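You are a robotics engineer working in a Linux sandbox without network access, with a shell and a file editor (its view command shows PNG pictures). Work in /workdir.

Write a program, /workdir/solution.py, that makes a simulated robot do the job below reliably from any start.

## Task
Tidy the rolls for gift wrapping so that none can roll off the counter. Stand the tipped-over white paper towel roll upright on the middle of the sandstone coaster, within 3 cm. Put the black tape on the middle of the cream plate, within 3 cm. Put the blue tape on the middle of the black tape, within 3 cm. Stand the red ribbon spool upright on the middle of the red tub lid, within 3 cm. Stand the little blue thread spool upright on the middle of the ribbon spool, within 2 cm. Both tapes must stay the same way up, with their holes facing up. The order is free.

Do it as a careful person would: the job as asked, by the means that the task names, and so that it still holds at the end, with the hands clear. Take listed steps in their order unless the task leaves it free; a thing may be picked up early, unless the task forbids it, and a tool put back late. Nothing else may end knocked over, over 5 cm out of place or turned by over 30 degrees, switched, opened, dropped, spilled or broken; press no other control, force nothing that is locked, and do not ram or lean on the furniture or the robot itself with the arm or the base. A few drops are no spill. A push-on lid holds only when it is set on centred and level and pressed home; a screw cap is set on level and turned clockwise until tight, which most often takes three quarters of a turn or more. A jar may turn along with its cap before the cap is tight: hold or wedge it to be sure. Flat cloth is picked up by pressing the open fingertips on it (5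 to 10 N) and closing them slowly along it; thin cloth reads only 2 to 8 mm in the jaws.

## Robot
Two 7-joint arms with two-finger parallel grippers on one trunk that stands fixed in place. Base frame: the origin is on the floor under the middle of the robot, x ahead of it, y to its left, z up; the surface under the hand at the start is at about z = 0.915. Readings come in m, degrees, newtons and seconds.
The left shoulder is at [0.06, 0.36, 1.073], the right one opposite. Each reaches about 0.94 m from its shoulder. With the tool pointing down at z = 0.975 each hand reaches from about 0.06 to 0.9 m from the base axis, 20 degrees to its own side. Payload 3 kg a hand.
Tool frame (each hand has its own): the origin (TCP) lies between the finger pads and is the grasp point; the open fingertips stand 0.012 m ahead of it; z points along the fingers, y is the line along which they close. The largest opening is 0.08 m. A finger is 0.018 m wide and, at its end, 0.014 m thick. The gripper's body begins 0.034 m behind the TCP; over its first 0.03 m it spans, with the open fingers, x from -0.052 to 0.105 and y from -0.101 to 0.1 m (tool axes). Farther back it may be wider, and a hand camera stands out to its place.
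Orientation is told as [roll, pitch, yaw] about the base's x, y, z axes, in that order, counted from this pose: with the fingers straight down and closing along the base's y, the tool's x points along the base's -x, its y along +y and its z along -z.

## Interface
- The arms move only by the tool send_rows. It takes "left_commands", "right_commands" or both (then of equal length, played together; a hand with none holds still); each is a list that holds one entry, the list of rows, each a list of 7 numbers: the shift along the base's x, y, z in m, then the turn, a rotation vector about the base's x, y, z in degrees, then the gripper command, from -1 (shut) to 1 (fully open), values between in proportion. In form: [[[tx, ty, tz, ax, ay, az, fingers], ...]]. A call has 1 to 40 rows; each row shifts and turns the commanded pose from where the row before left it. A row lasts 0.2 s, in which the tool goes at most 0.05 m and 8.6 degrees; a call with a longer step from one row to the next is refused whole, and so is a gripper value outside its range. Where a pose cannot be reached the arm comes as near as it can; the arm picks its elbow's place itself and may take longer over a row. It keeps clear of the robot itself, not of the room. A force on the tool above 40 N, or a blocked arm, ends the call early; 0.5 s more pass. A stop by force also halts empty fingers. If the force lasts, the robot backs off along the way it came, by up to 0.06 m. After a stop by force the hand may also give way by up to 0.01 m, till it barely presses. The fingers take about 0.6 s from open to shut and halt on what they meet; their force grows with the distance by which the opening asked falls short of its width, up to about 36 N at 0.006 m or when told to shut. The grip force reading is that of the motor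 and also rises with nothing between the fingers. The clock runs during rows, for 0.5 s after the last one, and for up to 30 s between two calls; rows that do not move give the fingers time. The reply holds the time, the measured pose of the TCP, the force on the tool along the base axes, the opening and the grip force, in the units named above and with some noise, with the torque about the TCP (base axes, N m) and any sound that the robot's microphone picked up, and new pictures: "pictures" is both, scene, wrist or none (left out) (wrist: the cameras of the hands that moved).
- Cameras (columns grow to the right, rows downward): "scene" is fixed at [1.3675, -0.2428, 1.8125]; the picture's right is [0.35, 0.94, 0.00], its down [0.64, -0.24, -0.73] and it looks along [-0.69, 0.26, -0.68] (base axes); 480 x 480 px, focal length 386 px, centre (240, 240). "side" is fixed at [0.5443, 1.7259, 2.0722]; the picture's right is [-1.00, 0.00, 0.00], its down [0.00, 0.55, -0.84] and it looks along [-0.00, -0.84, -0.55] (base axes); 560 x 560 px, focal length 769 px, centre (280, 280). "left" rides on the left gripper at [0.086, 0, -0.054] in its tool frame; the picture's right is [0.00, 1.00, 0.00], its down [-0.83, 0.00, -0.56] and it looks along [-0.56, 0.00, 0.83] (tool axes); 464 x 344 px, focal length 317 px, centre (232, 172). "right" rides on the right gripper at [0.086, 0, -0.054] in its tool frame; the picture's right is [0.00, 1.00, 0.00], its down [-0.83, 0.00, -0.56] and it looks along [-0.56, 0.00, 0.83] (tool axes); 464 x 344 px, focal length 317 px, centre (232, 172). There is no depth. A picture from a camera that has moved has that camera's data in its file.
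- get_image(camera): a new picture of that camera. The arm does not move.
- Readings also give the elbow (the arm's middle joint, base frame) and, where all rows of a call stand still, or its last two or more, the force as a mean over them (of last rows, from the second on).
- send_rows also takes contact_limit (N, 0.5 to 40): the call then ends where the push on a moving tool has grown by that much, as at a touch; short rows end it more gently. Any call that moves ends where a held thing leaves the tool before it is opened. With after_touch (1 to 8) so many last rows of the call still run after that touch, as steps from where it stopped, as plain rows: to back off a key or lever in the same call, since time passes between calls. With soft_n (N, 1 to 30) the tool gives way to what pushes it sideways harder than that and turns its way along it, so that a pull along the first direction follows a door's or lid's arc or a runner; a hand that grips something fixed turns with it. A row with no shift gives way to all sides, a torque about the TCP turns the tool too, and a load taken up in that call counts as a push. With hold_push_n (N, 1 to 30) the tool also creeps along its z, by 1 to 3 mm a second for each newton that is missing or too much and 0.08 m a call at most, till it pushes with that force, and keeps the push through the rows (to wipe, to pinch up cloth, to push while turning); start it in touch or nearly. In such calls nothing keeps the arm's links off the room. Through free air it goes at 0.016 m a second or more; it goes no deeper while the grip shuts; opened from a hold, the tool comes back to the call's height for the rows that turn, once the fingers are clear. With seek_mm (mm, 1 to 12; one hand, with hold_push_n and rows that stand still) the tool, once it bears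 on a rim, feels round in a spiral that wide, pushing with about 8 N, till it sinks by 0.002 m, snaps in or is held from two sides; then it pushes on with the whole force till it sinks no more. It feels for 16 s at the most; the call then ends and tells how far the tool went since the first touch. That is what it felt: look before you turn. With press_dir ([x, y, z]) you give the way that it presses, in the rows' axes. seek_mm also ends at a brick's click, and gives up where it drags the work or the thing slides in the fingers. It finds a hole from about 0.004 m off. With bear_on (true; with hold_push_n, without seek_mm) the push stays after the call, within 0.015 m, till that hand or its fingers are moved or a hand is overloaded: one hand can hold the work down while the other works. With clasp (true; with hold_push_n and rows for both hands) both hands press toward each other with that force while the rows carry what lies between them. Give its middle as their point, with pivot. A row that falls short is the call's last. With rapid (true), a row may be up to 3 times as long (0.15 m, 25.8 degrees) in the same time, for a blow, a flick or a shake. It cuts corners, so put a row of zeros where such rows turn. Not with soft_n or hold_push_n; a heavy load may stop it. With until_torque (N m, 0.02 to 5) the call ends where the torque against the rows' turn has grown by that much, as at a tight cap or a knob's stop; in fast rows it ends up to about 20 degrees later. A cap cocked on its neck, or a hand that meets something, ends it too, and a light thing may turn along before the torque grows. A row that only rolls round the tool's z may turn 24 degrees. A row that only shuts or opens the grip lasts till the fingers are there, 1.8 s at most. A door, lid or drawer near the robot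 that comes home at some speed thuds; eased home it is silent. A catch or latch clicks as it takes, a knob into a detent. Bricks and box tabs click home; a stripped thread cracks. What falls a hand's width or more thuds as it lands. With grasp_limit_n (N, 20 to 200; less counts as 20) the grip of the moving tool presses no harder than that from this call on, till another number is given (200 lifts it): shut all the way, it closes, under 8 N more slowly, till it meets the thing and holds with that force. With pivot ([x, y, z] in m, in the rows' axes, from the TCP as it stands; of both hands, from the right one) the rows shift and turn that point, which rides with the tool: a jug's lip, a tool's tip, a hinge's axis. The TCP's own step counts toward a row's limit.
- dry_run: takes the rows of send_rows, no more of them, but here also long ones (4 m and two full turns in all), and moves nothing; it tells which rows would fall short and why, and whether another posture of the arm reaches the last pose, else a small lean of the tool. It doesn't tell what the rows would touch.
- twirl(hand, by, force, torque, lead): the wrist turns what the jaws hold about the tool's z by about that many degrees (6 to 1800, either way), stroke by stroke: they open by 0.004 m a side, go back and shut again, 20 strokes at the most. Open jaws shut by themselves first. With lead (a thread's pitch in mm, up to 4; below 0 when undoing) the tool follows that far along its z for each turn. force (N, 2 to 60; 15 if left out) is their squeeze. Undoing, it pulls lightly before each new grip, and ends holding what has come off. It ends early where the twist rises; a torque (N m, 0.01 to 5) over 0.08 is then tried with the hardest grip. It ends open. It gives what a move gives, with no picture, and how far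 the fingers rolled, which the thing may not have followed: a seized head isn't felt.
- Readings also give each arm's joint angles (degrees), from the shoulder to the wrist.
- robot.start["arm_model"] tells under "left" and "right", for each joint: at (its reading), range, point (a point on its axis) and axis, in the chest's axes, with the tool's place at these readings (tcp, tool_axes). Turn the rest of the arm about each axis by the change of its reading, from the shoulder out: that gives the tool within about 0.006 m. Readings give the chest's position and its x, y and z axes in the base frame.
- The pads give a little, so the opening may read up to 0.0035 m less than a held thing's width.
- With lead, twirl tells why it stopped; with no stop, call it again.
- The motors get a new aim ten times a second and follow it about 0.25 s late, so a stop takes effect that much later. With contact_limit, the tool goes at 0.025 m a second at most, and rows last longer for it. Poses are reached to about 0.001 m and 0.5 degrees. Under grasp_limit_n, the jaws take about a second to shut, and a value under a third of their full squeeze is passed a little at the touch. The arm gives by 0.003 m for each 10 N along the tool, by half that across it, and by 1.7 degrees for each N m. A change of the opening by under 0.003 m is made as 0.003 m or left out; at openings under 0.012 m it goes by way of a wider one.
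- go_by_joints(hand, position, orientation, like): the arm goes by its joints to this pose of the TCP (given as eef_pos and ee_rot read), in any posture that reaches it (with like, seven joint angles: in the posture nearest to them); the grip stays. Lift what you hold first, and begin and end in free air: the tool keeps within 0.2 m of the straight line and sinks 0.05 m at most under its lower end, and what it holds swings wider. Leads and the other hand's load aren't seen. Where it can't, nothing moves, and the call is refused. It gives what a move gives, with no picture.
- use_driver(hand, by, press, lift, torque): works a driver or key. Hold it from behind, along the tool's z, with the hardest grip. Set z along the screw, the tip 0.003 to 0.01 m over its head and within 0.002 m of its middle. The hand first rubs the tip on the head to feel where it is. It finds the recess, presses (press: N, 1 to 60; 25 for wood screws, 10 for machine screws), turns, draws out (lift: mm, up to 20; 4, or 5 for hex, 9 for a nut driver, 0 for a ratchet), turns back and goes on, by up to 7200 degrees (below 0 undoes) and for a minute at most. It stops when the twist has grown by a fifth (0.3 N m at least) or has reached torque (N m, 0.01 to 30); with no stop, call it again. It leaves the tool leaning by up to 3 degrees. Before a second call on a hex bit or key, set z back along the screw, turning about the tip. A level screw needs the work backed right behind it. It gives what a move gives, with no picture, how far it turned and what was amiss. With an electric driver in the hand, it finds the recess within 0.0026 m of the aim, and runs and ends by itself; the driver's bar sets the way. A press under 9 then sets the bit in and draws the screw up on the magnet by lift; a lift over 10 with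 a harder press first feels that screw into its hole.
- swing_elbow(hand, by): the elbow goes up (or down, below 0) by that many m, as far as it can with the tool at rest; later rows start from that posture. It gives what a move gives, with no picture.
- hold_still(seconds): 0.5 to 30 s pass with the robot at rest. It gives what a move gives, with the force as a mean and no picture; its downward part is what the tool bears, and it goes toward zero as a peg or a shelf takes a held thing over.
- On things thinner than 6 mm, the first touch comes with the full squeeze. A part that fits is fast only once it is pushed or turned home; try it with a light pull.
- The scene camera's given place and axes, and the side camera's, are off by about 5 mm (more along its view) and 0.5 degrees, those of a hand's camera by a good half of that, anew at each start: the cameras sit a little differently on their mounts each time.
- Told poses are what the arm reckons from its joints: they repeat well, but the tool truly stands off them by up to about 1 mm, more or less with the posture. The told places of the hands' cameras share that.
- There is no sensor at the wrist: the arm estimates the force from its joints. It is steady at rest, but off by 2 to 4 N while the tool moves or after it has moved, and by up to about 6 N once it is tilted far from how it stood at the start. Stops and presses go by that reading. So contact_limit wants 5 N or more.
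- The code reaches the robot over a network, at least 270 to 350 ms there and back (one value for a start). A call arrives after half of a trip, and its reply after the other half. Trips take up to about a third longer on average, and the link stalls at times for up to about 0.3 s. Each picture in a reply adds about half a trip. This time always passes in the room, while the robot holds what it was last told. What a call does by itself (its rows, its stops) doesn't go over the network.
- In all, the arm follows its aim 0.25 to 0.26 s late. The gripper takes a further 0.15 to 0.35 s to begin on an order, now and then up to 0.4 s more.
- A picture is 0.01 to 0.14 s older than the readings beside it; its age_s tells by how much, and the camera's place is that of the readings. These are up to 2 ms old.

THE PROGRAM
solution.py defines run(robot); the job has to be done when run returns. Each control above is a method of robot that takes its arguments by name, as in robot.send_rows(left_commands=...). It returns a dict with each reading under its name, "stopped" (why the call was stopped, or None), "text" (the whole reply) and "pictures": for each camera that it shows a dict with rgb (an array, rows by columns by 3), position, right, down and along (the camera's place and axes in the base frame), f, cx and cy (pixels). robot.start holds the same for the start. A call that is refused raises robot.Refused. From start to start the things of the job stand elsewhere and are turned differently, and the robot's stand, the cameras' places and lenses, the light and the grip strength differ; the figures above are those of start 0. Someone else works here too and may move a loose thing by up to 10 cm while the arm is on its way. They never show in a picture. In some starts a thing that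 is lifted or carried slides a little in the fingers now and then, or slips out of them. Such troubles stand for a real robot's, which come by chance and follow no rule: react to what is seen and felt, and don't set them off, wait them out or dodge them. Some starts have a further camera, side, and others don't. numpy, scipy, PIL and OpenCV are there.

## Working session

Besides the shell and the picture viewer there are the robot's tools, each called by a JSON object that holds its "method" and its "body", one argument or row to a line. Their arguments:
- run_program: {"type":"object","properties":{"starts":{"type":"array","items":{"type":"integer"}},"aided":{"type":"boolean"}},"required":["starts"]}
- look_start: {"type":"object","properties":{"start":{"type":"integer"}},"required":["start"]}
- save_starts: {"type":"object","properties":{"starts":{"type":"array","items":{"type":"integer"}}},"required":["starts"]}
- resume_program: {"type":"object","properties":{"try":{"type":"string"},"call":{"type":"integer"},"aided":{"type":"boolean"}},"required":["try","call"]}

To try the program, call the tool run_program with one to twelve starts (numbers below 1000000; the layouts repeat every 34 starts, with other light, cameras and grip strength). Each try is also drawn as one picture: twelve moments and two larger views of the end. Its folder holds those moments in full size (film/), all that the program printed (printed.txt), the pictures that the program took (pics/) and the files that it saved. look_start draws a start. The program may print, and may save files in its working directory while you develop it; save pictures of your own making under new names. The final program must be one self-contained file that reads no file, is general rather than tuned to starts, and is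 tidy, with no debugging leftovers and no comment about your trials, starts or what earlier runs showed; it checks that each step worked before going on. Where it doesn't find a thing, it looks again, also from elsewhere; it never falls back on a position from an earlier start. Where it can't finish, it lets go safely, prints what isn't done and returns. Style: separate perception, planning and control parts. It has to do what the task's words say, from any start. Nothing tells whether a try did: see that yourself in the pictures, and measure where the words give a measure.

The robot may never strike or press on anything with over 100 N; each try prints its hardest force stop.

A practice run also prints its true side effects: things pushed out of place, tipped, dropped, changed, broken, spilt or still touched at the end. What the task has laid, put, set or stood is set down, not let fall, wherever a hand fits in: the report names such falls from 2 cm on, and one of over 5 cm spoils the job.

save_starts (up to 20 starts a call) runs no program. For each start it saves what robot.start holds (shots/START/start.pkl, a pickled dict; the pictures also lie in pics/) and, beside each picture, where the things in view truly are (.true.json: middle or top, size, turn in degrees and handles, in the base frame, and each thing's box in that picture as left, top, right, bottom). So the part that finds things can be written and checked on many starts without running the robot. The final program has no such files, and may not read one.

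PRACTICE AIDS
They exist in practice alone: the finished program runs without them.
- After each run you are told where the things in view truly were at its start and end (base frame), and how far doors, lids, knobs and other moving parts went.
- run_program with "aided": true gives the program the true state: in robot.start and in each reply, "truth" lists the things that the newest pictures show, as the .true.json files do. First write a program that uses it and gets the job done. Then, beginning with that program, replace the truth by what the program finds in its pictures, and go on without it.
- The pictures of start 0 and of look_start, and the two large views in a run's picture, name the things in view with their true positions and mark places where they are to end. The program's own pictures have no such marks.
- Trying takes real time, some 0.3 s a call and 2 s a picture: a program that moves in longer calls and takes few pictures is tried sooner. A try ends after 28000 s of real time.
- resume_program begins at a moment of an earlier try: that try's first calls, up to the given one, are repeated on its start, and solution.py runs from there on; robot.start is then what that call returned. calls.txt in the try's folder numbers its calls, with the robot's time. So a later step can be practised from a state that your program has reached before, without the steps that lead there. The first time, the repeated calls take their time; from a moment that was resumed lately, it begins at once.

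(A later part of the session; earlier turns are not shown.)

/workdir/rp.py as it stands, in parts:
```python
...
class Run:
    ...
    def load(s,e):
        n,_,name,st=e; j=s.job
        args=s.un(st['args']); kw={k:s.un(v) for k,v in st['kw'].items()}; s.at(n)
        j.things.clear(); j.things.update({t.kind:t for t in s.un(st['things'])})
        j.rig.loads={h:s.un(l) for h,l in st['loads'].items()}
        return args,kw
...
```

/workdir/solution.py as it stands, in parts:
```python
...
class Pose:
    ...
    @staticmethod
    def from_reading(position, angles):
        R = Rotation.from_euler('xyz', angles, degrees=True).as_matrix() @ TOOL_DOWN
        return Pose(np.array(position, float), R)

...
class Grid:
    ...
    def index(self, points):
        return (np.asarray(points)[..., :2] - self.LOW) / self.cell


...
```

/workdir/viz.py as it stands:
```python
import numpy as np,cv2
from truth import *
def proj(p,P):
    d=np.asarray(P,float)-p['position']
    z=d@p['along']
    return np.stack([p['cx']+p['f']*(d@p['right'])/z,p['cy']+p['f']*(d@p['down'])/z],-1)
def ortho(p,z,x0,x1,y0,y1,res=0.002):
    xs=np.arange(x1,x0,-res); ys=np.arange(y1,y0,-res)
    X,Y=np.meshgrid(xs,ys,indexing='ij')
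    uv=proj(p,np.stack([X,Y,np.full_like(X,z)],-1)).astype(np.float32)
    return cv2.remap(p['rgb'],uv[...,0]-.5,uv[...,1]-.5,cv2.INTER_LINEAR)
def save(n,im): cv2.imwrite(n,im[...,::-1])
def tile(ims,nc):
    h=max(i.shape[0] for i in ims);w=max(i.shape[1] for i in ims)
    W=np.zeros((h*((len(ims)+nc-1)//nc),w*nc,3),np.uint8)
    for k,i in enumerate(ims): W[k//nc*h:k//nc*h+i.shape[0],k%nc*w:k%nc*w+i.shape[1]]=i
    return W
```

{"method": "run_program", "body": {
  "starts": [228,229,230,231,232,233,234,235,236,237,238,239]
}}

```text
start 228: the program ran to its end; ended at 404 s after 203 calls; force stops 0; side effects: none; picture: runs/036_start228/film.png
truly, at the start (base frame, m): paper towel roll middle [0.769, -0.378, 0.951], turned 76.0 degrees; sandstone coaster middle [0.564, -0.131, 0.918], turned -10.0 degrees; duct tape middle [0.358, -0.194, 0.939], turned -3.0 degrees; side plate middle [0.316, 0.07, 0.924], turned 4.0 degrees; masking tape middle [0.321, 0.29, 0.927], turned 104.0 degrees; ribbon spool middle [0.373, 0.455, 0.935], turned -46.0 degrees; food tub lid middle [0.687, 0.576, 1.013], turned -52.0 degrees; thread spool middle [0.491, 0.421, 0.931], turned 53.0 degrees; gift box lid middle [0.592, 0.059, 1.174], turned -72.0 degrees; pink gift box middle [0.592, 0.059, 1.118], turned -72.0 degrees; gift box lid middle [0.588, 0.055, 1.038], turned -81.0 degrees; pink gift box middle [0.588, 0.055, 0.981], turned -81.0 degrees; cake candles pack middle [0.756, 0.01, 1.008], turned -84.0 degrees; treat bags pack middle [0.805, -0.02, 1.02], turned -76.0 degrees; streamers pack middle [0.807, 0.14, 1.036], turned -90.0 degrees; paper straws pack middle [0.87, -0.005, 1.041], turned -94.0 degrees
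truly, at the end (base frame, m): paper towel roll middle [0.562, -0.134, 1.062], turned 65.0 degrees; sandstone coaster middle [0.564, -0.131, 0.918], turned -10.0 degrees; duct tape middle [0.317, 0.069, 0.946], turned -17.0 degrees; side plate middle [0.316, 0.07, 0.924], turned 4.0 degrees; masking tape middle [0.317, 0.069, 0.982], turned 60.0 degrees; ribbon spool middle [0.687, 0.576, 1.038], turned -76.0 degrees; food tub lid middle [0.687, 0.576, 1.013], turned -51.0 degrees; thread spool middle [0.686, 0.575, 1.074], turned 68.0 degrees; ribbed tumbler middle [0.305, -0.685, 1.001], turned -47.0 degrees; ribbed tumbler middle [0.55, -0.388, 0.989], turned -14.0 degrees
truly, parts that move: outlet reset button slides from 0 (shut) to 4 (open) mm: 0 at the start, 0 to 0 on the way, 0 at the end
Done: the black tape upright on the middle of the plate
Done: the blue tape upright on the middle of the black tape
Done: the ribbon spool upright on the middle of the tub lid
Done: the thread spool upright on the middle of the ribbon spool
Done: the paper towel roll upright on the middle of the coaster

start 229: the program ran to its end; ended at 523 s after 233 calls; force stops 0; side effects: none; picture: runs/036_start229/film.png
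truly, at the start (base frame, m): paper towel roll middle [0.819, -0.378, 0.951], turned 76.0 degrees; sandstone coaster middle [0.459, -0.362, 0.918], turned -107.0 degrees; duct tape middle [0.524, -0.191, 0.939], turned -63.0 degrees; side plate middle [0.395, 0.108, 0.924], turned 159.0 degrees; masking tape middle [0.545, 0.439, 0.927], turned -148.0 degrees; ribbon spool middle [0.407, 0.456, 0.935], turned 110.0 degrees; food tub lid middle [0.808, 0.528, 1.013], turned -66.0 degrees; thread spool middle [0.365, 0.53, 0.931], turned -158.0 degrees; gift box lid middle [0.642, 0.059, 1.174], turned -72.0 degrees; pink gift box middle [0.642, 0.059, 1.118], turned -72.0 degrees; gift box lid middle [0.638, 0.055, 1.038], turned -81.0 degrees; pink gift box middle [0.638, 0.055, 0.981], turned -81.0 degrees; cake candles pack middle [0.806, 0.01, 1.008], turned -84.0 degrees; treat bags pack middle [0.855, -0.02, 1.02], turned -76.0 degrees; ribbed tumbler middle [0.6, -0.388, 0.989], turned -14.0 degrees; balloons pack middle [0.82, 0.27, 1.024], turned -100.0 degrees
truly, at the end (base frame, m): paper towel roll middle [0.461, -0.359, 1.062], turned -57.0 degrees; sandstone coaster middle [0.459, -0.362, 0.918], turned -107.0 degrees; duct tape middle [0.396, 0.108, 0.946], turned -2.0 degrees; side plate middle [0.395, 0.108, 0.924], turned 159.0 degrees; masking tape middle [0.397, 0.106, 0.982], turned -175.0 degrees; ribbon spool middle [0.81, 0.529, 1.038], turned 35.0 degrees; food tub lid middle [0.808, 0.528, 1.013], turned -66.0 degrees; thread spool middle [0.809, 0.529, 1.074], turned 98.0 degrees; ribbed tumbler middle [0.355, -0.685, 1.001], turned -47.0 degrees; ribbed tumbler middle [0.6, -0.388, 0.989], turned -14.0 degrees
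truly, parts that move: outlet test button slides from 0 (shut) to 2 (open) mm: -0 at the start, -0 to -0 on the way, -0 at the end; outlet reset button slides from 0 (shut) to 4 (open) mm: 0 at the start, 0 to 0 on the way, 0 at the end
69 s: the black tape is not where it was
369 s: the paper towel roll is not where it was
Done: the black tape upright on the middle of the plate
Done: the blue tape upright on the middle of the black tape
Done: the ribbon spool upright on the middle of the tub lid
Done: the thread spool upright on the middle of the ribbon spool
Done: the paper towel roll upright on the middle of the coaster

start 230: the program ran to its end; ended at 546 s after 278 calls; force stops 0; side effects: counter tumbler was pushed out of place; picture: runs/036_start230/film.png
truly, at the start (base frame, m): paper towel roll middle [0.869, -0.378, 0.951], turned 76.0 degrees; sandstone coaster middle [0.56, -0.096, 0.918], turned -111.0 degrees; duct tape middle [0.402, -0.199, 0.939], turned 55.0 degrees; side plate middle [0.436, 0.109, 0.924], turned -9.0 degrees; masking tape middle [0.534, 0.383, 0.927], turned 150.0 degrees; ribbon spool middle [0.385, 0.411, 0.935], turned -135.0 degrees; food tub lid middle [0.771, 0.578, 1.013], turned -42.0 degrees; thread spool middle [0.384, 0.545, 0.931], turned -77.0 degrees; gift box lid middle [0.692, 0.059, 1.174], turned -72.0 degrees; pink gift box middle [0.692, 0.059, 1.118], turned -72.0 degrees; gift box lid middle [0.688, 0.055, 1.038], turned -81.0 degrees; pink gift box middle [0.688, 0.055, 0.981], turned -81.0 degrees; cake candles pack middle [0.856, 0.01, 1.008], turned -84.0 degrees; treat bags pack middle [0.905, -0.02, 1.02], turned -76.0 degrees; food tub middle [0.771, 0.578,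 0.961], turned -42.0 degrees; streamers pack middle [0.907, 0.141, 1.036], turned -90.0 degrees
truly, at the end (base frame, m): paper towel roll middle [0.557, -0.098, 1.062], turned 88.0 degrees; sandstone coaster middle [0.56, -0.096, 0.918], turned -111.0 degrees; duct tape middle [0.436, 0.107, 0.946], turned 127.0 degrees; side plate middle [0.436, 0.109, 0.924], turned -9.0 degrees; masking tape middle [0.436, 0.105, 0.982], turned 137.0 degrees; ribbon spool middle [0.772, 0.577, 1.038], turned 165.0 degrees; food tub lid middle [0.771, 0.578, 1.013], turned -42.0 degrees; thread spool middle [0.771, 0.578, 1.074], turned -167.0 degrees; ribbed tumbler middle [0.405, -0.685, 1.001], turned -47.0 degrees; ribbed tumbler middle [0.527, -0.328, 0.989], turned 20.0 degrees
120 s: the blue tape is not where it was
Done: the black tape upright on the middle of the plate
Done: the blue tape upright on the middle of the black tape
Done: the ribbon spool upright on the middle of the tub lid
Done: the thread spool upright on the middle of the ribbon spool
Done: the paper towel roll upright on the middle of the coaster

start 231: the program ran to its end; ended at 520 s after 247 calls; force stops 0; side effects: none; picture: runs/036_start231/film.png
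truly, at the start (base frame, m): paper towel roll middle [0.819, -0.378, 0.951], turned 76.0 degrees; sandstone coaster middle [0.631, -0.096, 0.918], turned 116.0 degrees; duct tape middle [0.439, -0.141, 0.939], turned -63.0 degrees; side plate middle [0.458, 0.1, 0.924], turned -178.0 degrees; masking tape middle [0.584, 0.384, 0.927], turned -139.0 degrees; ribbon spool middle [0.341, 0.407, 0.935], turned -42.0 degrees; food tub lid middle [0.792, 0.535, 1.013], turned -158.0 degrees; thread spool middle [0.341, 0.542, 0.931], turned -154.0 degrees; gift box lid middle [0.642, 0.059, 1.174], turned -72.0 degrees; pink gift box middle [0.642, 0.059, 1.118], turned -72.0 degrees; gift box lid middle [0.638, 0.055, 1.038], turned -81.0 degrees; pink gift box middle [0.638, 0.055, 0.981], turned -81.0 degrees; cake candles pack middle [0.806, 0.01, 1.008], turned -84.0 degrees; treat bags pack middle [0.855, -0.02, 1.02], turned -76.0 degrees; paper straws pack middle [0.92, -0.005, 1.041], turned -94.0 degrees; ribbed tumbler middle [0.6, -0.388, 0.989], turned -14.0 degrees
truly, at the end (base frame, m): paper towel roll middle [0.623, -0.094, 1.062], turned 47.0 degrees; sandstone coaster middle [0.631, -0.096, 0.918], turned 116.0 degrees; duct tape middle [0.458, 0.1, 0.945], turned -18.0 degrees; side plate middle [0.458, 0.1, 0.924], turned -178.0 degrees; masking tape middle [0.461, 0.1, 0.982], turned -155.0 degrees; ribbon spool middle [0.792, 0.535, 1.038], turned -131.0 degrees; food tub lid middle [0.792, 0.535, 1.013], turned -158.0 degrees; thread spool middle [0.791, 0.534, 1.074], turned 116.0 degrees; ribbed tumbler middle [0.355, -0.685, 1.001], turned -47.0 degrees; ribbed tumbler middle [0.6, -0.388, 0.989], turned -14.0 degrees
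truly, parts that move: outlet test button slides from 0 (shut) to 2 (open) mm: -0 at the start, -0 to -0 on the way, -0 at the end; outlet reset button slides from 0 (shut) to 4 (open) mm: 0 at the start, 0 to 0 on the way, 0 at the end
122 s: the blue tape is not where it was
Done: the black tape upright on the middle of the plate
Done: the blue tape upright on the middle of the black tape
Done: the ribbon spool upright on the middle of the tub lid
Done: the thread spool upright on the middle of the ribbon spool
Done: the paper towel roll upright on the middle of the coaster

start 232: the program ran to its end; ended at 413 s after 202 calls; force stops 0; side effects: none; picture: runs/036_start232/film.png
truly, at the start (base frame, m): paper towel roll middle [0.819, -0.428, 0.951], turned 76.0 degrees; sandstone coaster middle [0.598, -0.16, 0.918], turned -12.0 degrees; duct tape middle [0.433, -0.257, 0.939], turned -126.0 degrees; side plate middle [0.419, 0.106, 0.924], turned -98.0 degrees; masking tape middle [0.639, 0.213, 0.927], turned -83.0 degrees; ribbon spool middle [0.337, 0.311, 0.935], turned 129.0 degrees; food tub lid middle [0.78, 0.537, 1.013], turned 141.0 degrees; thread spool middle [0.436, 0.428, 0.931], turned 166.0 degrees; gift box lid middle [0.642, 0.009, 1.174], turned -72.0 degrees; pink gift box middle [0.642, 0.009, 1.118], turned -72.0 degrees; gift box lid middle [0.638, 0.005, 1.038], turned -81.0 degrees; cake candles pack middle [0.806, -0.04, 1.008], turned -84.0 degrees; treat bags pack middle [0.855, -0.07, 1.02], turned -76.0 degrees; pink gift box middle [0.638, 0.005, 0.981], turned -81.0 degrees; paper straws pack middle [0.92, -0.055, 1.041], turned -94.0 degrees; ribbed tumbler middle [0.6, -0.438, 0.989],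 turned -14.0 degrees
truly, at the end (base frame, m): paper towel roll middle [0.597, -0.164, 1.062], turned 62.0 degrees; sandstone coaster middle [0.598, -0.16, 0.918], turned -12.0 degrees; duct tape middle [0.419, 0.106, 0.945], turned -65.0 degrees; side plate middle [0.419, 0.106, 0.924], turned -98.0 degrees; masking tape middle [0.42, 0.105, 0.982], turned -96.0 degrees; ribbon spool middle [0.782, 0.538, 1.038], turned 69.0 degrees; food tub lid middle [0.78, 0.537, 1.013], turned 141.0 degrees; thread spool middle [0.784, 0.539, 1.074], turned 106.0 degrees; ribbed tumbler middle [0.355, -0.735, 1.001], turned -47.0 degrees; ribbed tumbler middle [0.6, -0.438, 0.989], turned -14.0 degrees
Done: the black tape upright on the middle of the plate
Done: the blue tape upright on the middle of the black tape
Done: the ribbon spool upright on the middle of the tub lid
Done: the thread spool upright on the middle of the ribbon spool
Done: the paper towel roll upright on the middle of the coaster

start 233: the program ran to its end; ended at 530 s after 238 calls; force stops 0; side effects: none; picture: runs/036_start233/film.png
truly, at the start (base frame, m): paper towel roll middle [0.869, -0.428, 0.951], turned 76.0 degrees; sandstone coaster middle [0.47, -0.415, 0.918], turned -27.0 degrees; duct tape middle [0.643, -0.236, 0.939], turned 39.0 degrees; side plate middle [0.48, 0.08, 0.924], turned -90.0 degrees; masking tape middle [0.592, 0.295, 0.927], turned -48.0 degrees; ribbon spool middle [0.406, 0.288, 0.935], turned -40.0 degrees; food tub lid middle [0.809, 0.451, 1.013], turned -134.0 degrees; thread spool middle [0.415, 0.47, 0.931], turned -161.0 degrees; gift box lid middle [0.692, 0.009, 1.174], turned -72.0 degrees; pink gift box middle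 [0.692, 0.009, 1.118], turned -72.0 degrees; gift box lid middle [0.688, 0.005, 1.038], turned -81.0 degrees; pink gift box middle [0.688, 0.005, 0.981], turned -81.0 degrees; ribbed tumbler middle [0.65, -0.438, 0.989], turned -14.0 degrees; food tub middle [0.809, 0.451, 0.961], turned -134.0 degrees; cake candles pack middle [0.856, -0.04, 1.008], turned -84.0 degrees; balloons pack middle [0.87, 0.22, 1.024], turned -100.0 degrees
truly, at the end (base frame, m): paper towel roll middle [0.469, -0.416, 1.062], turned -71.0 degrees; sandstone coaster middle [0.47, -0.415, 0.918], turned -27.0 degrees; duct tape middle [0.48, 0.079, 0.946], turned 80.0 degrees; side plate middle [0.48, 0.08, 0.924], turned -90.0 degrees; masking tape middle [0.481, 0.079, 0.982], turned -62.0 degrees; ribbon spool middle [0.809, 0.451, 1.038], turned -85.0 degrees; food tub lid middle [0.809, 0.451, 1.013], turned -134.0 degrees; thread spool middle [0.81, 0.451, 1.074], turned 123.0 degrees; ribbed tumbler middle [0.405, -0.735, 1.001], turned -47.0 degrees
truly, parts that move: end cabinet drawer slides from 0 (shut) to 420 (open) mm: 0 at the start, 0 to 0 on the way, 0 at the end; outlet test button slides from 0 (shut) to 2 (open) mm: -0 at the start, -0 to -0 on the way, -0 at the end; outlet reset button slides from 0 (shut) to 4 (open) mm: 0 at the start, 0 to 0 on the way, 0 at the end
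338 s: the paper towel roll slipped
Done: the black tape upright on the middle of the plate
Done: the blue tape upright on the middle of the black tape
Done: the ribbon spool upright on the middle of the tub lid
Done: the thread spool upright on the middle of the ribbon spool
Done: the paper towel roll upright on the middle of the coaster

start 234: the program ran to its end; ended at 425 s after 204 calls; force stops 0; side effects: none; picture: runs/036_start234/film.png
truly, at the start (base frame, m): paper towel roll middle [0.869, -0.428, 0.951], turned 76.0 degrees; sandstone coaster middle [0.493, -0.378, 0.918], turned 179.0 degrees; duct tape middle [0.577, -0.184, 0.939], turned 34.0 degrees; side plate middle [0.449, 0.074, 0.924], turned 160.0 degrees; masking tape middle [0.552, 0.317, 0.927], turned 174.0 degrees; ribbon spool middle [0.382, 0.502, 0.935], turned 83.0 degrees; food tub lid middle [0.838, 0.46, 1.013], turned 57.0 degrees; thread spool middle [0.548, 0.425, 0.931], turned -58.0 degrees; gift box lid middle [0.692, 0.009, 1.174], turned -72.0 degrees; pink gift box middle [0.692, 0.009, 1.118], turned -72.0 degrees; gift box lid middle [0.688, 0.005, 1.038], turned -81.0 degrees; pink gift box middle [0.688, 0.005, 0.981], turned -81.0 degrees; cake candles pack middle [0.856, -0.04, 1.008], turned -84.0 degrees; treat bags pack middle [0.905, -0.07, 1.02], turned -76.0 degrees; balloons pack middle [0.87, 0.22, 1.024], turned -100.0 degrees
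truly, at the end (base frame, m): paper towel roll middle [0.492, -0.375, 1.062], turned -57.0 degrees; sandstone coaster middle [0.493, -0.378, 0.918], turned 179.0 degrees; duct tape middle [0.449, 0.073, 0.946], turned 78.0 degrees; side plate middle [0.449, 0.074, 0.924], turned 160.0 degrees; masking tape middle [0.45, 0.073, 0.982], turned 144.0 degrees; ribbon spool middle [0.84, 0.46, 1.038], turned 24.0 degrees; food tub lid middle [0.838, 0.46, 1.013], turned 57.0 degrees; thread spool middle [0.839, 0.459, 1.074], turned -42.0 degrees; ribbed tumbler middle [0.405, -0.735, 1.001], turned -47.0 degrees
Done: the black tape upright on the middle of the plate
Done: the blue tape upright on the middle of the black tape
Done: the ribbon spool upright on the middle of the tub lid
Done: the thread spool upright on the middle of the ribbon spool
Done: the paper towel roll upright on the middle of the coaster

start 235: the program ran to its end; ended at 448 s after 224 calls; force stops 0; side effects: none; picture: runs/036_start235/film.png
truly, at the start (base frame, m): paper towel roll middle [0.819, -0.428, 0.951], turned 76.0 degrees; sandstone coaster middle [0.624, -0.19, 0.918], turned 154.0 degrees; duct tape middle [0.39, -0.291, 0.939], turned -124.0 degrees; side plate middle [0.375, 0.03, 0.924], turned -2.0 degrees; masking tape middle [0.625, 0.19, 0.927], turned -54.0 degrees; ribbon spool middle [0.433, 0.393, 0.935], turned -47.0 degrees; food tub lid middle [0.821, 0.477, 1.013], turned -148.0 degrees; thread spool middle [0.319, 0.535, 0.931], turned -15.0 degrees; gift box lid middle [0.642, 0.009, 1.174], turned -72.0 degrees; pink gift box middle [0.642, 0.009, 1.118], turned -72.0 degrees; gift box lid middle [0.638, 0.005, 1.038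], turned -81.0 degrees; pink gift box middle [0.638, 0.005, 0.981], turned -81.0 degrees; balloons pack middle [0.82, 0.22, 1.024], turned -100.0 degrees; ribbed tumbler middle [0.6, -0.438, 0.989], turned -14.0 degrees
truly, at the end (base frame, m): paper towel roll middle [0.618, -0.194, 1.062], turned 48.0 degrees; sandstone coaster middle [0.624, -0.19, 0.918], turned 154.0 degrees; duct tape middle [0.374, 0.029, 0.946], turned -121.0 degrees; side plate middle [0.375, 0.03, 0.924], turned -2.0 degrees; masking tape middle [0.376, 0.029, 0.982], turned -61.0 degrees; ribbon spool middle [0.822, 0.474, 1.038], turned -122.0 degrees; food tub lid middle [0.821, 0.477, 1.013], turned -148.0 degrees; thread spool middle [0.82, 0.475, 1.074], turned -121.0 degrees; ribbed tumbler middle [0.355, -0.735, 1.001], turned -47.0 degrees; ribbed tumbler middle [0.6, -0.438, 0.989], turned -14.0 degrees
132 s: the blue tape slipped
Done: the black tape upright on the middle of the plate
Done: the blue tape upright on the middle of the black tape
Done: the ribbon spool upright on the middle of the tub lid
Done: the thread spool upright on the middle of the ribbon spool
Done: the paper towel roll upright on the middle of the coaster

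start 236: the program ran to its end; ended at 402 s after 203 calls; force stops 0; side effects: none; picture: runs/036_start236/film.png
truly, at the start (base frame, m): paper towel roll middle [0.769, -0.428, 0.951], turned 76.0 degrees; sandstone coaster middle [0.6, -0.254, 0.918], turned 81.0 degrees; duct tape middle [0.418, -0.246, 0.939], turned 71.0 degrees; side plate middle [0.311, 0.135, 0.924], turned 90.0 degrees; masking tape middle [0.485, 0.447, 0.927], turned 177.0 degrees; ribbon spool middle [0.354, 0.488, 0.935], turned 78.0 degrees; food tub lid middle [0.733, 0.462, 1.013], turned -130.0 degrees; thread spool middle [0.311, 0.313, 0.931], turned -103.0 degrees; gift box lid middle [0.592, 0.009, 1.174], turned -72.0 degrees; pink gift box middle [0.592, 0.009, 1.118], turned -72.0 degrees; gift box lid middle [0.588, 0.005, 1.038], turned -81.0 degrees; pink gift box middle [0.588, 0.005, 0.981], turned -81.0 degrees; cake candles pack middle [0.756, -0.04, 1.008], turned -84.0 degrees; treat bags pack middle [0.805, -0.07, 1.02], turned -76.0 degrees; streamers pack middle [0.807, 0.091, 1.036], turned -90.0 degrees; paper straws pack middle [0.87, -0.055, 1.041], turned -94.0 degrees
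truly, at the end (base frame, m): paper towel roll middle [0.597, -0.255, 1.062], turned 3.0 degrees; sandstone coaster middle [0.6, -0.254, 0.918], turned 81.0 degrees; duct tape middle [0.309, 0.135, 0.946], turned 161.0 degrees; side plate middle [0.311, 0.135, 0.924], turned 90.0 degrees; masking tape middle [0.307, 0.134, 0.982], turned 147.0 degrees; ribbon spool middle [0.734, 0.461, 1.038], turned 33.0 degrees; food tub lid middle [0.733, 0.462, 1.013], turned -130.0 degrees; thread spool middle [0.732, 0.462, 1.074], turned 1.0 degrees; ribbed tumbler middle [0.55, -0.438, 0.989], turned -14.0 degrees; ribbed tumbler middle [0.305, -0.735, 1.001], turned -47.0 degrees
truly, parts that move: outlet reset button slides from 0 (shut) to 4 (open) mm: 0 at the start, 0 to 0 on the way, 0 at the end
Done: the black tape upright on the middle of the plate
Done: the blue tape upright on the middle of the black tape
Done: the ribbon spool upright on the middle of the tub lid
Done: the thread spool upright on the middle of the ribbon spool
Done: the paper towel roll upright on the middle of the coaster

start 237: the program ran to its end; ended at 466 s after 239 calls; force stops 0; side effects: none; picture: runs/036_start237/film.png
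truly, at the start (base frame, m): paper towel roll middle [0.769, -0.428, 0.951], turned 76.0 degrees; sandstone coaster middle [0.419, -0.463, 0.918], turned -92.0 degrees; duct tape middle [0.291, -0.259, 0.939], turned 173.0 degrees; side plate middle [0.322, 0.17, 0.924], turned -78.0 degrees; masking tape middle [0.516, 0.343, 0.927], turned 106.0 degrees; ribbon spool middle [0.384, 0.372, 0.935], turned 106.0 degrees; food tub lid middle [0.701, 0.451, 1.013], turned -81.0 degrees; thread spool middle [0.344, 0.446, 0.931], turned 1.0 degrees; gift box lid middle [0.592, 0.009, 1.174], turned -72.0 degrees; pink gift box middle [0.592, 0.009, 1.118], turned -72.0 degrees; gift box lid middle [0.588, 0.005, 1.038], turned -81.0 degrees; pink gift box middle [0.588, 0.005, 0.981], turned -81.0 degrees; cake candles pack middle [0.756, -0.04, 1.008], turned -84.0 degrees; balloons pack middle [0.77, 0.22, 1.024], turned -100.0 degrees; ribbed tumbler middle [0.55, -0.438, 0.989], turned -14.0 degrees; treat bags pack middle [0.805, -0.07, 1.02], turned -76.0 degrees
truly, at the end (base frame, m): paper towel roll middle [0.413, -0.471, 1.062], turned -44.0 degrees; sandstone coaster middle [0.419, -0.463, 0.918], turned -92.0 degrees; duct tape middle [0.323, 0.169, 0.946], turned -52.0 degrees; side plate middle [0.322, 0.17, 0.924], turned -78.0 degrees; masking tape middle [0.323, 0.169, 0.982], turned 45.0 degrees; ribbon spool middle [0.701, 0.449, 1.038], turned 89.0 degrees; food tub lid middle [0.701, 0.451, 1.013], turned -81.0 degrees; thread spool middle [0.7, 0.451, 1.074], turned -60.0 degrees; ribbed tumbler middle [0.55, -0.438, 0.989], turned -14.0 degrees; ribbed tumbler middle [0.305, -0.735, 1.001], turned -47.0 degrees
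truly, parts that move: outlet reset button slides from 0 (shut) to 4 (open) mm: 0 at the start, 0 to 0 on the way, 0 at the end
Done: the black tape upright on the middle of the plate
Done: the blue tape upright on the middle of the black tape
Done: the ribbon spool upright on the middle of the tub lid
Done: the thread spool upright on the middle of the ribbon spool
Done: the paper towel roll upright on the middle of the coaster

start 238: the program ran to its end; ended at 458 s after 224 calls; force stops 0; side effects: ribbon spool tipped; picture: runs/036_start238/film.png
truly, at the start (base frame, m): paper towel roll middle [0.819, -0.378, 0.951], turned 76.0 degrees; sandstone coaster middle [0.552, -0.095, 0.918], turned -82.0 degrees; duct tape middle [0.361, -0.105, 0.939], turned 157.0 degrees; side plate middle [0.389, 0.087, 0.924], turned 3.0 degrees; masking tape middle [0.542, 0.344, 0.927], turned 27.0 degrees; ribbon spool middle [0.376, 0.29, 0.935], turned -176.0 degrees; food tub lid middle [0.816, 0.546, 1.013], turned -117.0 degrees; thread spool middle [0.618, 0.486, 0.931], turned 126.0 degrees; gift box lid middle [0.642, 0.059, 1.174], turned -72.0 degrees; pink gift box middle [0.642, 0.059, 1.118], turned -72.0 degrees; gift box lid middle [0.638, 0.055, 1.038], turned -81.0 degrees; pink gift box middle [0.638, 0.055, 0.981], turned -81.0 degrees; cake candles pack middle [0.806, 0.01, 1.008], turned -84.0 degrees; treat bags pack middle [0.855, -0.02, 1.02], turned -76.0 degrees; ribbed tumbler middle [0.6, -0.388, 0.989], turned -14.0 degrees; paper straws pack middle [0.92, -0.005, 1.041], turned -94.0 degrees
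truly, at the end (base frame, m): paper towel roll middle [0.551, -0.092, 1.062], turned 78.0 degrees; sandstone coaster middle [0.552, -0.095, 0.918], turned -82.0 degrees; duct tape middle [0.39, 0.086, 0.946], turned -142.0 degrees; side plate middle [0.389, 0.087, 0.924], turned 3.0 degrees; masking tape middle [0.39, 0.086, 0.982], turned 57.0 degrees; ribbon spool middle [0.816, 0.546, 1.038], turned -129.0 degrees; food tub lid middle [0.816, 0.546, 1.013], turned -117.0 degrees; thread spool middle [0.816, 0.546, 1.074], turned 140.0 degrees; ribbed tumbler middle [0.355, -0.685, 1.001], turned -47.0 degrees; ribbed tumbler middle [0.6, -0.388, 0.989], turned -14.0 degrees
truly, parts that move: outlet test button slides from 0 (shut) to 2 (open) mm: -0 at the start, -0 to -0 on the way, -0 at the end; outlet reset button slides from 0 (shut) to 4 (open) mm: 0 at the start, 0 to 0 on the way, 0 at the end
181 s: the ribbon spool slipped
Done: the black tape upright on the middle of the plate
Done: the blue tape upright on the middle of the black tape
Done: the ribbon spool upright on the middle of the tub lid
Done: the thread spool upright on the middle of the ribbon spool
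Done: the paper towel roll upright on the middle of the coaster

start 239: the program ran to its end; ended at 502 s after 235 calls; force stops 0; side effects: none; picture: runs/036_start239/film.png
truly, at the start (base frame, m): paper towel roll middle [0.769, -0.378, 0.951], turned 76.0 degrees; sandstone coaster middle [0.721, -0.218, 0.918], turned 13.0 degrees; duct tape middle [0.329, -0.251, 0.939], turned -66.0 degrees; side plate middle [0.321, 0.122, 0.924], turned 169.0 degrees; masking tape middle [0.576, 0.259, 0.927], turned 111.0 degrees; ribbon spool middle [0.367, 0.309, 0.935], turned -163.0 degrees; food tub lid middle [0.713, 0.584, 1.013], turned 64.0 degrees; thread spool middle [0.474, 0.35, 0.931], turned -18.0 degrees; gift box lid middle [0.592, 0.059, 1.174], turned -72.0 degrees; pink gift box middle [0.592, 0.059, 1.118], turned -72.0 degrees; gift box lid middle [0.588, 0.055, 1.038], turned -81.0 degrees; cake candles pack middle [0.756, 0.01, 1.008], turned -84.0 degrees; treat bags pack middle [0.805, -0.02, 1.02], turned -76.0 degrees; pink gift box middle [0.588, 0.055, 0.981], turned -81.0 degrees; paper straws pack middle [0.87, -0.005, 1.041], turned -94.0 degrees; balloons pack middle [0.77, 0.27, 1.024], turned -100.0 degrees
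truly, at the end (base frame, m): paper towel roll middle [0.718, -0.213, 1.062], turned -27.0 degrees; sandstone coaster middle [0.721, -0.218, 0.918], turned 13.0 degrees; duct tape middle [0.321, 0.121, 0.946], turned 42.0 degrees; side plate middle [0.321, 0.122, 0.924], turned 169.0 degrees; masking tape middle [0.321, 0.121, 0.982], turned -5.0 degrees; ribbon spool middle [0.713, 0.585, 1.038], turned 167.0 degrees; food tub lid middle [0.713, 0.584, 1.013], turned 64.0 degrees; thread spool middle [0.714, 0.585, 1.074], turned -4.0 degrees; ribbed tumbler middle [0.305, -0.685, 1.001], turned -47.0 degrees; ribbed tumbler middle [0.55, -0.388, 0.989], turned -14.0 degrees
truly, parts that move: outlet reset button slides from 0 (shut) to 4 (open) mm: 0 at the start, 0 to 0 on the way, 0 at the end
Done: the black tape upright on the middle of the plate
Done: the blue tape upright on the middle of the black tape
Done: the ribbon spool upright on the middle of the tub lid
Done: the thread spool upright on the middle of the ribbon spool
Done: the paper towel roll upright on the middle of the coaster
```

View /workdir/runs/036_start230/film.png

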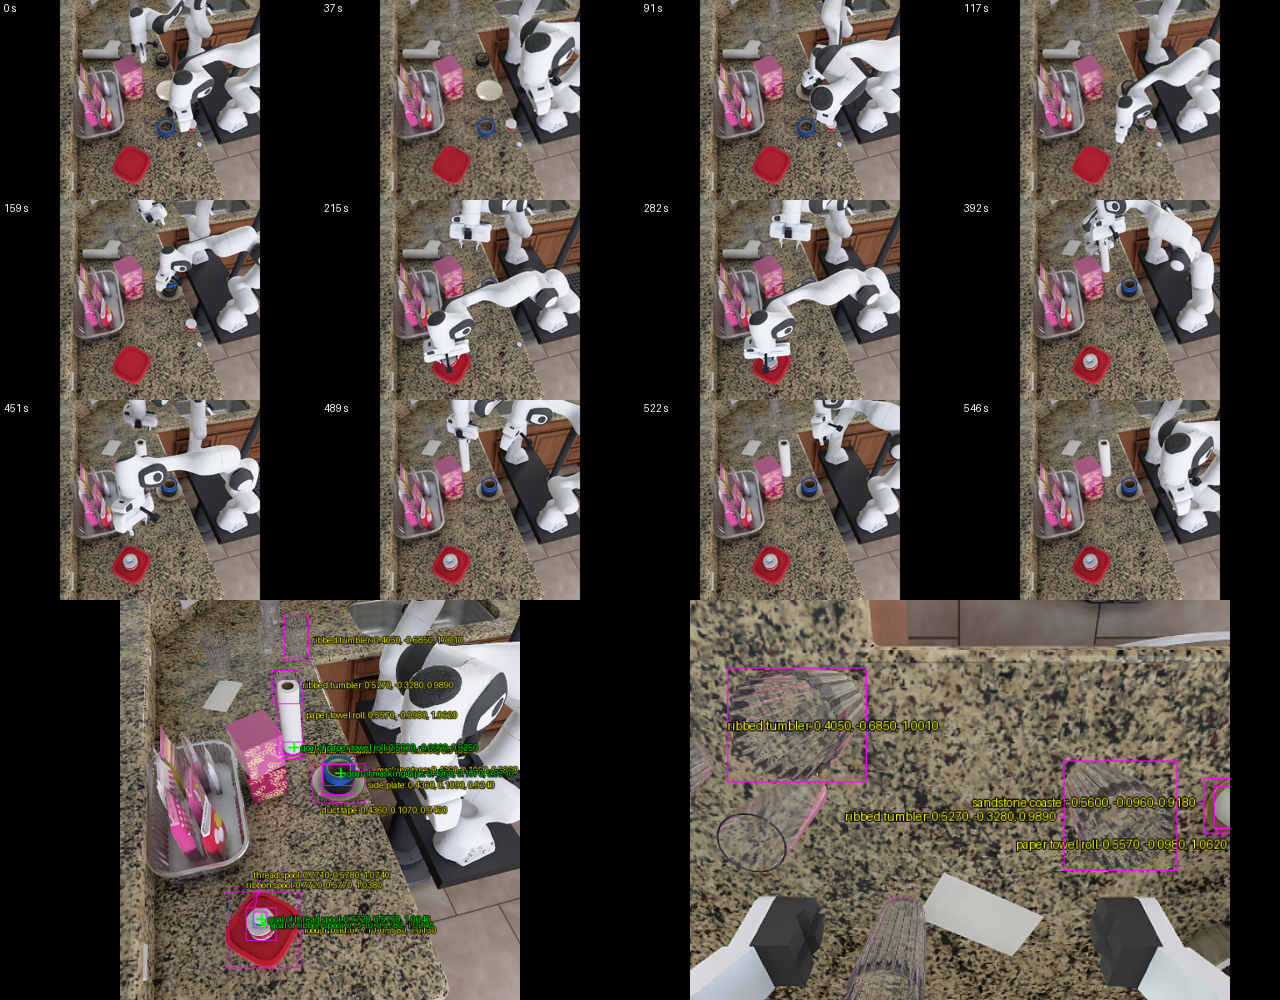

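```bash
cd /workdir && cat tl.py; cat src/d_relief.py; ls runs/036_start230/pics/*.png | sed 's/.*\///; s/.png//' | sort -n | tail -75 | tr '\n' ' '; grep -v get_image runs/036_start230/calls.txt | awk '$2>350' | sed 's/ s send_rows//; s/ s swing_elbow/e/' | tr '\n' ';'
```

```text
import sys,cv2,glob,numpy as np
d=sys.argv[1]; nc=int(sys.argv[2]); ims=[]
for n in sys.argv[3:]:
    f=glob.glob(f'runs/{d}/pics/{int(n):03d}_*.png')[0]; im=cv2.imread(f); s=400/im.shape[1]; im=cv2.resize(im,None,fx=s,fy=s,interpolation=cv2.INTER_AREA)
    cv2.putText(im,f.split('/')[-1][:-4],(4,16),0,.55,(0,255,255),2); ims.append(im)
h=max(i.shape[0] for i in ims);w=400
W=np.zeros((h*((len(ims)+nc-1)//nc),w*nc,3),np.uint8)
for k,i in enumerate(ims): W[k//nc*h:k//nc*h+i.shape[0],k%nc*w:k%nc*w+i.shape[1]]=i
cv2.imwrite('v.png',W)


# ======================================================================================
# Perception: everything else that stands on the counter
# ======================================================================================

def disc(radius):
    return cv2.getStructuringElement(cv2.MORPH_ELLIPSE, (2 * radius + 1,) * 2)


def bare_counter(shots, grid):
    """For each shot, the cells in which it sees the same speckles as a shot from elsewhere."""
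    flats, covers = zip(*(speckles(shot, grid, COUNTER_Z) for shot in shots))
    flats = [np.tanh(flat / (0.7 * flat[cover].std() + 1e-6)) for flat, cover in zip(flats, covers)]

    def around(image):
        return cv2.GaussianBlur(image, (0, 0), 2.5)
    strengths = [np.sqrt(around(flat * flat) + 0.02) for flat in flats]
    agreed = np.zeros((len(shots),) + grid.shape, np.uint8)
    for a, b in itertools.combinations(range(len(shots)), 2):
        if gap(shots[a].origin, shots[b].origin) > 0.11:
            same = (around(flats[a] * flats[b]) > 0.7 * strengths[a] * strengths[b]) & covers[a] & covers[b]
            agreed[[a, b]] |= cv2.morphologyEx(same.astype(np.uint8), cv2.MORPH_OPEN, disc(4))
    for mask in agreed:
        _, labels, stats, _ = cv2.connectedComponentsWithStats(mask)
        mask[stats[labels, cv2.CC_STAT_AREA] * grid.cell ** 2 < 0.007] = 0
    return agreed


def footprint(things, grid):
    covered = np.zeros(grid.shape, np.uint8)
    for thing in things:
        corners = np.round(grid.index(thing.rims(0.01))[:, ::-1]).astype(np.int32)
        cv2.fillConvexPoly(covered, cv2.convexHull(corners), 1)
    return covered > 0


def flat_paper(shots, grid, roll):
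    """The cells that look white from nearly everywhere and adjoin the roll's cells."""
    white = sum(shot.from_above(shot.colours['white'] * shot.usable, grid, COUNTER_Z) > 128
                for shot in shots)
    views = sum(shot.from_above(shot.usable * np.uint8(255), grid, COUNTER_Z) > 128 for shot in shots)
    return ndimage.binary_propagation(roll, mask=(white >= 3) & (white >= 0.6 * views))


class Relief:
    """How high things may stand on each cell, apart from the things of the job.

    The room along a ray that ends on bare counter is empty. All that is left over counts as
    taken, so that clear glass is kept clear of as well.
    """
    TALLEST = 0.30

    def __init__(self, shots, things):
        fine, self.grid = Grid(0.003), Grid(0.01)
        rises = np.arange(0, self.TALLEST, 0.01, dtype=np.float32)
        empty = np.zeros((len(rises),) + self.grid.shape, bool)
        for shot, mask in zip(shots, bare_counter(shots, fine)):
            ends = shot.into_picture(cv2.erode(mask, disc(2)) * np.uint8(255), fine, COUNTER_Z)
            empty |= np.array([shot.from_above(ends, self.grid, COUNTER_Z + rise) > 200 for rise in rises])

        known = footprint(things, self.grid)
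        paper = flat_paper([shot for shot in shots if shot.camera in HANDS], self.grid,
                           footprint([thing for thing in things if thing.kind is ROLL], self.grid))
        self.counter = (empty[0] | known) & ~paper
        front = int(np.percentile(self.counter.argmax(axis=0)[self.counter.any(axis=0)], 40))
        self.front = self.grid.place((front, 0))[0]
        unknown = ~ndimage.binary_dilation(known | paper)
        unknown[:front + 3] = False

        # Columns that reach down to the counter, then what overhangs round them.
        columns = np.where(empty.any(axis=0), rises[empty.argmax(axis=0)], rises[-1]) * unknown
        columns = cv2.morphologyEx(columns, cv2.MORPH_OPEN, disc(2))
        taken = ~empty & (rises[:, None, None] < cv2.dilate(columns, disc(5)))
        heights = (taken * (rises[:, None, None] + 0.01)).max(axis=0) * ~known
        # Slanting rays leave a pointed roof over each tall thing, which is cut down.
        self.heights = np.maximum(cv2.morphologyEx(heights, cv2.MORPH_OPEN, disc(4)),
                                  heights - np.clip(heights - 0.11, 0, 0.05))
140_side 146_left 147_right 154_left 157_left 165_left 166_right 167_scene 168_side 170_left 171_right 172_scene 173_side 179_left 180_right 188_right 189_scene 190_side 192_right 193_scene 194_side 205_left 206_right 207_scene 208_side 210_left 211_right 212_scene 213_side 215_left 216_right 217_scene 218_side 225_left 226_right 228_right 231_right 237_left 238_scene 239_side 241_left 242_scene 243_side 245_right 246_scene 247_side 253_right 254_scene 255_side 257_right 258_scene 259_side 267_left 268_right 269_scene 270_side 272_left 273_right 274_scene 275_side 277_left 278_right 279_scene 280_side 286_left 287_right 293_left 294_scene 295_side 297_left 298_scene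 299_side 301_right 302_scene 303_side 170 351.8;171 353.4;172 374.4;173 378.3;174 380.8;175 385.3;176 390.2;181 394.1;186 397.7;191 401.2;192 402.8;193 404.2;194 405.2;195 406.9;196 408.3;199 414.3;201 421.6;203 424.6;204 426.2e;205 430.8;206 431.9e;207 436.2;211 442.9;215 449.7;219 455.8;220 457.0e;221 460.5;222 461.6e;223 466.6;227 470.6;231 473.3;232 476.1;233 478.9;234 480.5;235 483.4;236 484.4;237 487.7;242 491.7;247 496.4;252 500.7;253 502.2;254 503.2;255 504.9;256 506.3;259 510.8;260 511.9e;261 516.1;262 517.2e;263 520.8;267 526.8;271 533.7;275 539.7;276 540.9e;277 544.2;278 545.4e;
```

```bash
cd /workdir && sh build.sh dev; grep -v get_image runs/036_start238/calls.txt | awk '$2>160 && $2<250' | sed 's/ s send_rows//; s/ s swing_elbow/e/' | tr '\n' ';'; ls runs/036_start238/pics/*.png | sed 's/.*\///; s/.png//' | sort -n | awk -F_ '$1>88 && $1<150' | tr '\n' ' '; sed -n 1,43p src/c_things.py
```

```text
88 160.4;90 162.6;92 164.1;93 166.9;94 169.0;95 170.7;96 180.9;97 182.5;98 184.2;99 185.2;100 186.9;101 188.3;102 191.1;104 196.3;106 201.7;107 202.8e;108 206.9;110 208.9;112 210.5;113 214.4;114 216.3;115 218.0;116 230.3;117 231.5;118 237.1;123 241.6;128 245.9;129 247.1;130 248.2;131 249.8;089_right 090_scene 091_side 098_left 099_right 106_left 109_left 123_left 125_left 130_left 132_left 142_left 143_right 144_scene 145_side 147_left 148_right 149_scene 

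# ======================================================================================
# Perception: the things of the job
# ======================================================================================

@dataclass(frozen=True)
class Kind:
    """A round thing. A tape has a card core of radius `core`; a spool has `wound` between its ends."""
    name: str
    radius: float
    height: float
    colour: str
    core: float = 0.
    wound: str = None
    wound_radius: float = 0.
    squareness: float = 2.
    flat: bool = False

    @property
    def reach(self):
        return float(np.hypot(self.radius, self.height / 2))

    @property
    def colours(self):
        return (self.colour, self.wound) if self.wound else (self.colour,)


ROLL = Kind('paper towel roll', 0.035, 0.28, 'white')
COASTER = Kind('coaster', 0.05, 0.007, 'tan', flat=True)
BLACK_TAPE = Kind('black tape', 0.0575, 0.048, 'black', core=0.041)
BLUE_TAPE = Kind('blue tape', 0.056, 0.025, 'blue', core=0.041)
PLATE = Kind('plate', 0.092, 0.018, 'cream', flat=True)
RIBBON = Kind('ribbon spool', 0.034, 0.04, 'white', wound='red', wound_radius=0.031)
THREAD = Kind('thread spool', 0.0145, 0.032, 'white', wound='blue', wound_radius=0.013)
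LID = Kind('tub lid', 0.0795, 0.012, 'red', squareness=5.)

FLANGE = 0.003
PLATE_WELL = 0.0115
TUB_HEIGHT = 0.091


@dataclass(frozen=True, eq=False)
```

{"method": "run_program", "body": {
  "starts": [230],
  "aided": true
}}

```text
start 230: the program ran to its end; ended at 412 s after 203 calls; force stops 0; side effects: none; picture: runs/037_start230/film.png
truly, at the start (base frame, m): paper towel roll middle [0.869, -0.378, 0.951], turned 76.0 degrees; sandstone coaster middle [0.56, -0.096, 0.918], turned -111.0 degrees; duct tape middle [0.402, -0.199, 0.939], turned 55.0 degrees; side plate middle [0.436, 0.109, 0.924], turned -9.0 degrees; masking tape middle [0.534, 0.383, 0.927], turned 150.0 degrees; ribbon spool middle [0.385, 0.411, 0.935], turned -135.0 degrees; food tub lid middle [0.771, 0.578, 1.013], turned -42.0 degrees; thread spool middle [0.384, 0.545, 0.931], turned -77.0 degrees; gift box lid middle [0.692, 0.059, 1.174], turned -72.0 degrees; pink gift box middle [0.692, 0.059, 1.118], turned -72.0 degrees; gift box lid middle [0.688, 0.055, 1.038], turned -81.0 degrees; pink gift box middle [0.688, 0.055, 0.981], turned -81.0 degrees; cake candles pack middle [0.856, 0.01, 1.008], turned -84.0 degrees; treat bags pack middle [0.905, -0.02, 1.02], turned -76.0 degrees; food tub middle [0.771, 0.578, 0.961], turned -42.0 degrees; streamers pack middle [0.907, 0.141, 1.036], turned -90.0 degrees
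truly, at the end (base frame, m): paper towel roll middle [0.559, -0.099, 1.062], turned 44.0 degrees; sandstone coaster middle [0.56, -0.096, 0.918], turned -111.0 degrees; duct tape middle [0.435, 0.106, 0.946], turned 127.0 degrees; side plate middle [0.436, 0.109, 0.924], turned -9.0 degrees; masking tape middle [0.434, 0.105, 0.982], turned 120.0 degrees; ribbon spool middle [0.773, 0.578, 1.038], turned 166.0 degrees; food tub lid middle [0.771, 0.578, 1.013], turned -42.0 degrees; thread spool middle [0.772, 0.578, 1.074], turned -151.0 degrees; ribbed tumbler middle [0.405, -0.685, 1.001], turned -47.0 degrees
Done: the black tape upright on the middle of the plate
Done: the blue tape upright on the middle of the black tape
Done: the ribbon spool upright on the middle of the tub lid
Done: the thread spool upright on the middle of the ribbon spool
Done: the paper towel roll upright on the middle of the coaster
```

```bash
cd /workdir && cp final_036.py solution.py && sed -n '/attempt paper/,/set_down/p' runs/037_start230/log.txt | cut -c1-170 | grep -v track; cat > t_rel.py <<'EOF'
from rp import *
import json
r=Run('037',230); R=r.relief; g=R.grid
im=cv2.applyColorMap(np.clip(R.heights/0.3*255,0,255).astype(np.uint8),cv2.COLORMAP_TURBO); k=7
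im=cv2.resize(im,None,fx=k,fy=k,interpolation=cv2.INTER_NEAREST)
for p in ((0.65,-0.388),(0.527,-0.328),(0.869,-0.378),(0.56,-0.096)):
    i=g.index(np.array([*p,0.])); cv2.circle(im,(int((i[1]+.5)*k),int((i[0]+.5)*k)),int(4.5*k),(255,255,255),1)
i=np.round(g.index(np.array([0.65,-0.388,0.]))).astype(int); print((R.heights[i[0]-8:i[0]+9:2,i[1]-8:i[1]+9:2]*100).round().astype(int))
im=im[:, :130*k]
ims=[]
for n in ('188_right','192_right','194_side','205_left','206_right','208_side'):
    f=f'runs/036_start230/pics/{n}'; j=json.load(open(f+'.json')); print(n,j['position'],j['along'])
    a=cv2.resize(cv2.imread(f+'.png'),(400,340)); cv2.putText(a,n,(4,16),0,.55,(0,255,255),2); ims.append(a)
W=np.vstack([np.hstack(ims[:3]),np.hstack(ims[3:])]); im=cv2.resize(im,None,fx=.6,fy=.6)
cv2.imwrite('v.png',np.vstack([W,np.pad(im,((0,0),(0,1200-im.shape[1]),(0,0)))]))
EOF
python t_rel.py
```

```text
 261.4 attempt paper towel roll
 268.2   #144 send r 18 (400 -518 1361) (-0 10 -0) q (-8 -20 -11 94 -8 115 -20) F (0 -0 -1) w 53.5/0 
 269.4   #145 swin r 0 (400 -518 1361) (-0 10 -0) q (-8 -20 -11 94 -7 115 -20) F (0 -0 -1) w 53.5/0 
 273.3   #146 send l 14 (400 520 1360) (0 10 -0) q (-2 -20 -15 94 -9 115 -19) F (-2 -0 -1) w 58.8/0 
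 274.5   #147 swin l 0 (400 520 1360) (0 10 -0) q (-2 -20 -15 94 -8 115 -19) F (-3 -1 1) w 58.8/0 
 274.5   transfer paper towel roll (559 -97 922) -> <plan 43 right g(867 -379 958)(0 12 166) r(551 -95 1062)(-180 78 -14)> 36.0s
 274.5   transfer paper towel roll (410 -170 915) -> <plan 42 right g(886 -384 958)(0 12 166) r(404 -164 1075)(-180 78 -44)> 33.9s
 274.5   transfer paper towel roll (500 -250 915) -> <plan 34 right g(867 -379 958)(0 12 166) r(494 -244 1055)(-180 78 -44)> 36.6s
 274.5   transfer paper towel roll (410 -330 915) -> <plan 51 right g(867 -379 958)(0 12 166) r(412 -322 1055)(180 78 -104)> 35.4s
 274.5 pick right paper towel roll 
 310.9   #148 send r 24 (841 -372 1085) (0 12 166) q (-2 38 3 65 -6 66 -164) F (0 0 -0) w 79.7/0 
 314.8   #152 send r 5 (854 -376 1017) (0 12 166) q (-3 43 4 66 -6 60 -164) F (0 0 1) w 79.7/0 
 318.1   #156 send r 1 (857 -376 1009) (0 12 166) q (-3 44 4 65 -6 59 -164) F (1 0 1) w 79.7/0 
 321.7   #157 send r 13 (868 -379 958) (0 12 166) q (-3 50 4 63 -7 56 -164) F (1 1 1) w 79.7/0 
 323.9   #158 send r 1 (867 -379 958) (0 12 166) q (-3 50 4 63 -7 56 -164) F (1 1 1) w 55.9/28 
 325.5   #159 send r 4 (862 -378 1007) (0 12 166) q (-3 46 4 62 -7 60 -164) F (0 0 -1) w 55.7/28 
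 325.5 line_up right coaster
 325.5   best_release right -> [23.22 <(556 -104 1062)(-0 -78 61)>] 16.5s
 348.6   #160 send r 29 (555 -105 1112) (2 -78 59) q (-3 -12 20 141 116 50 -132) F (1 -3 -0) w 55.7/28 
 349.7   #161 send r 1 (555 -103 1112) (-0 -78 61) q (-2 -12 21 141 117 50 -134) F (0 -4 -0) w 55.7/28 
 349.7   viewpoint left coaster -> <(536 8 1290)(-0 12 -78)> 0.3s
 353.8   #162 send l 14 (535 8 1290) (0 12 -77) q (28 19 17 59 -13 112 -37) F (-1 -0 -0) w 58.8/0 
 353.8   has_turned right (559 -97 922) -> [ <paper towel roll (559 -96 1112) l0 b60 q1.00 w0.00 err(-0 2 2) t180>] 1.1s
 353.8   viewpoint left coaster -> <(536 8 1290)(-0 12 -78)> 0.2s
 357.9   #167 send l 2 (537 9 1289) (-0 12 -78) q (27 19 17 60 -13 112 -38) F (-2 -3 0) w 58.8/0 
 362.5   #172 send r 8 (556 -103 1080) (-1 -78 61) q (-3 -8 21 142 120 50 -139) F (1 -2 0) w 55.7/28 
 362.5 set_down right (559 -97 922)
[[ 0  0  0  0  0  0  0  0  0]
 [ 0  0  0 11 16  0  0  0  0]
 [ 0  0 16 17 17 17 16  0  0]
 [ 0  0 17 17 17 17 17  0  0]
 [ 0 11 17 17 17 17 17 14  0]
 [ 0  0 16 17 17 17 16 14  0]
 [ 0  0 11 16 17 16 15  0  0]
 [ 0  0  0 11  0  0 13  0  0]
 [ 0  0  0  0  0  0  0  0  0]]
188_right [0.773, -0.3571, 1.091] [0.7, -0.1751, -0.6923]
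192_right [0.7793, -0.3579, 1.0527] [0.7, -0.1748, -0.6924]
194_side [1.2482, 0.0128, 2.046] [-0.5756, 0.0596, -0.8155]
205_left [0.5198, 0.081, 1.3615] [0.083, -0.3728, -0.9241]
206_right [0.5699, -0.1373, 1.0352] [-0.1824, 0.6688, 0.7207]
208_side [1.2482, 0.0128, 2.046] [-0.5756, 0.0596, -0.8155]
```

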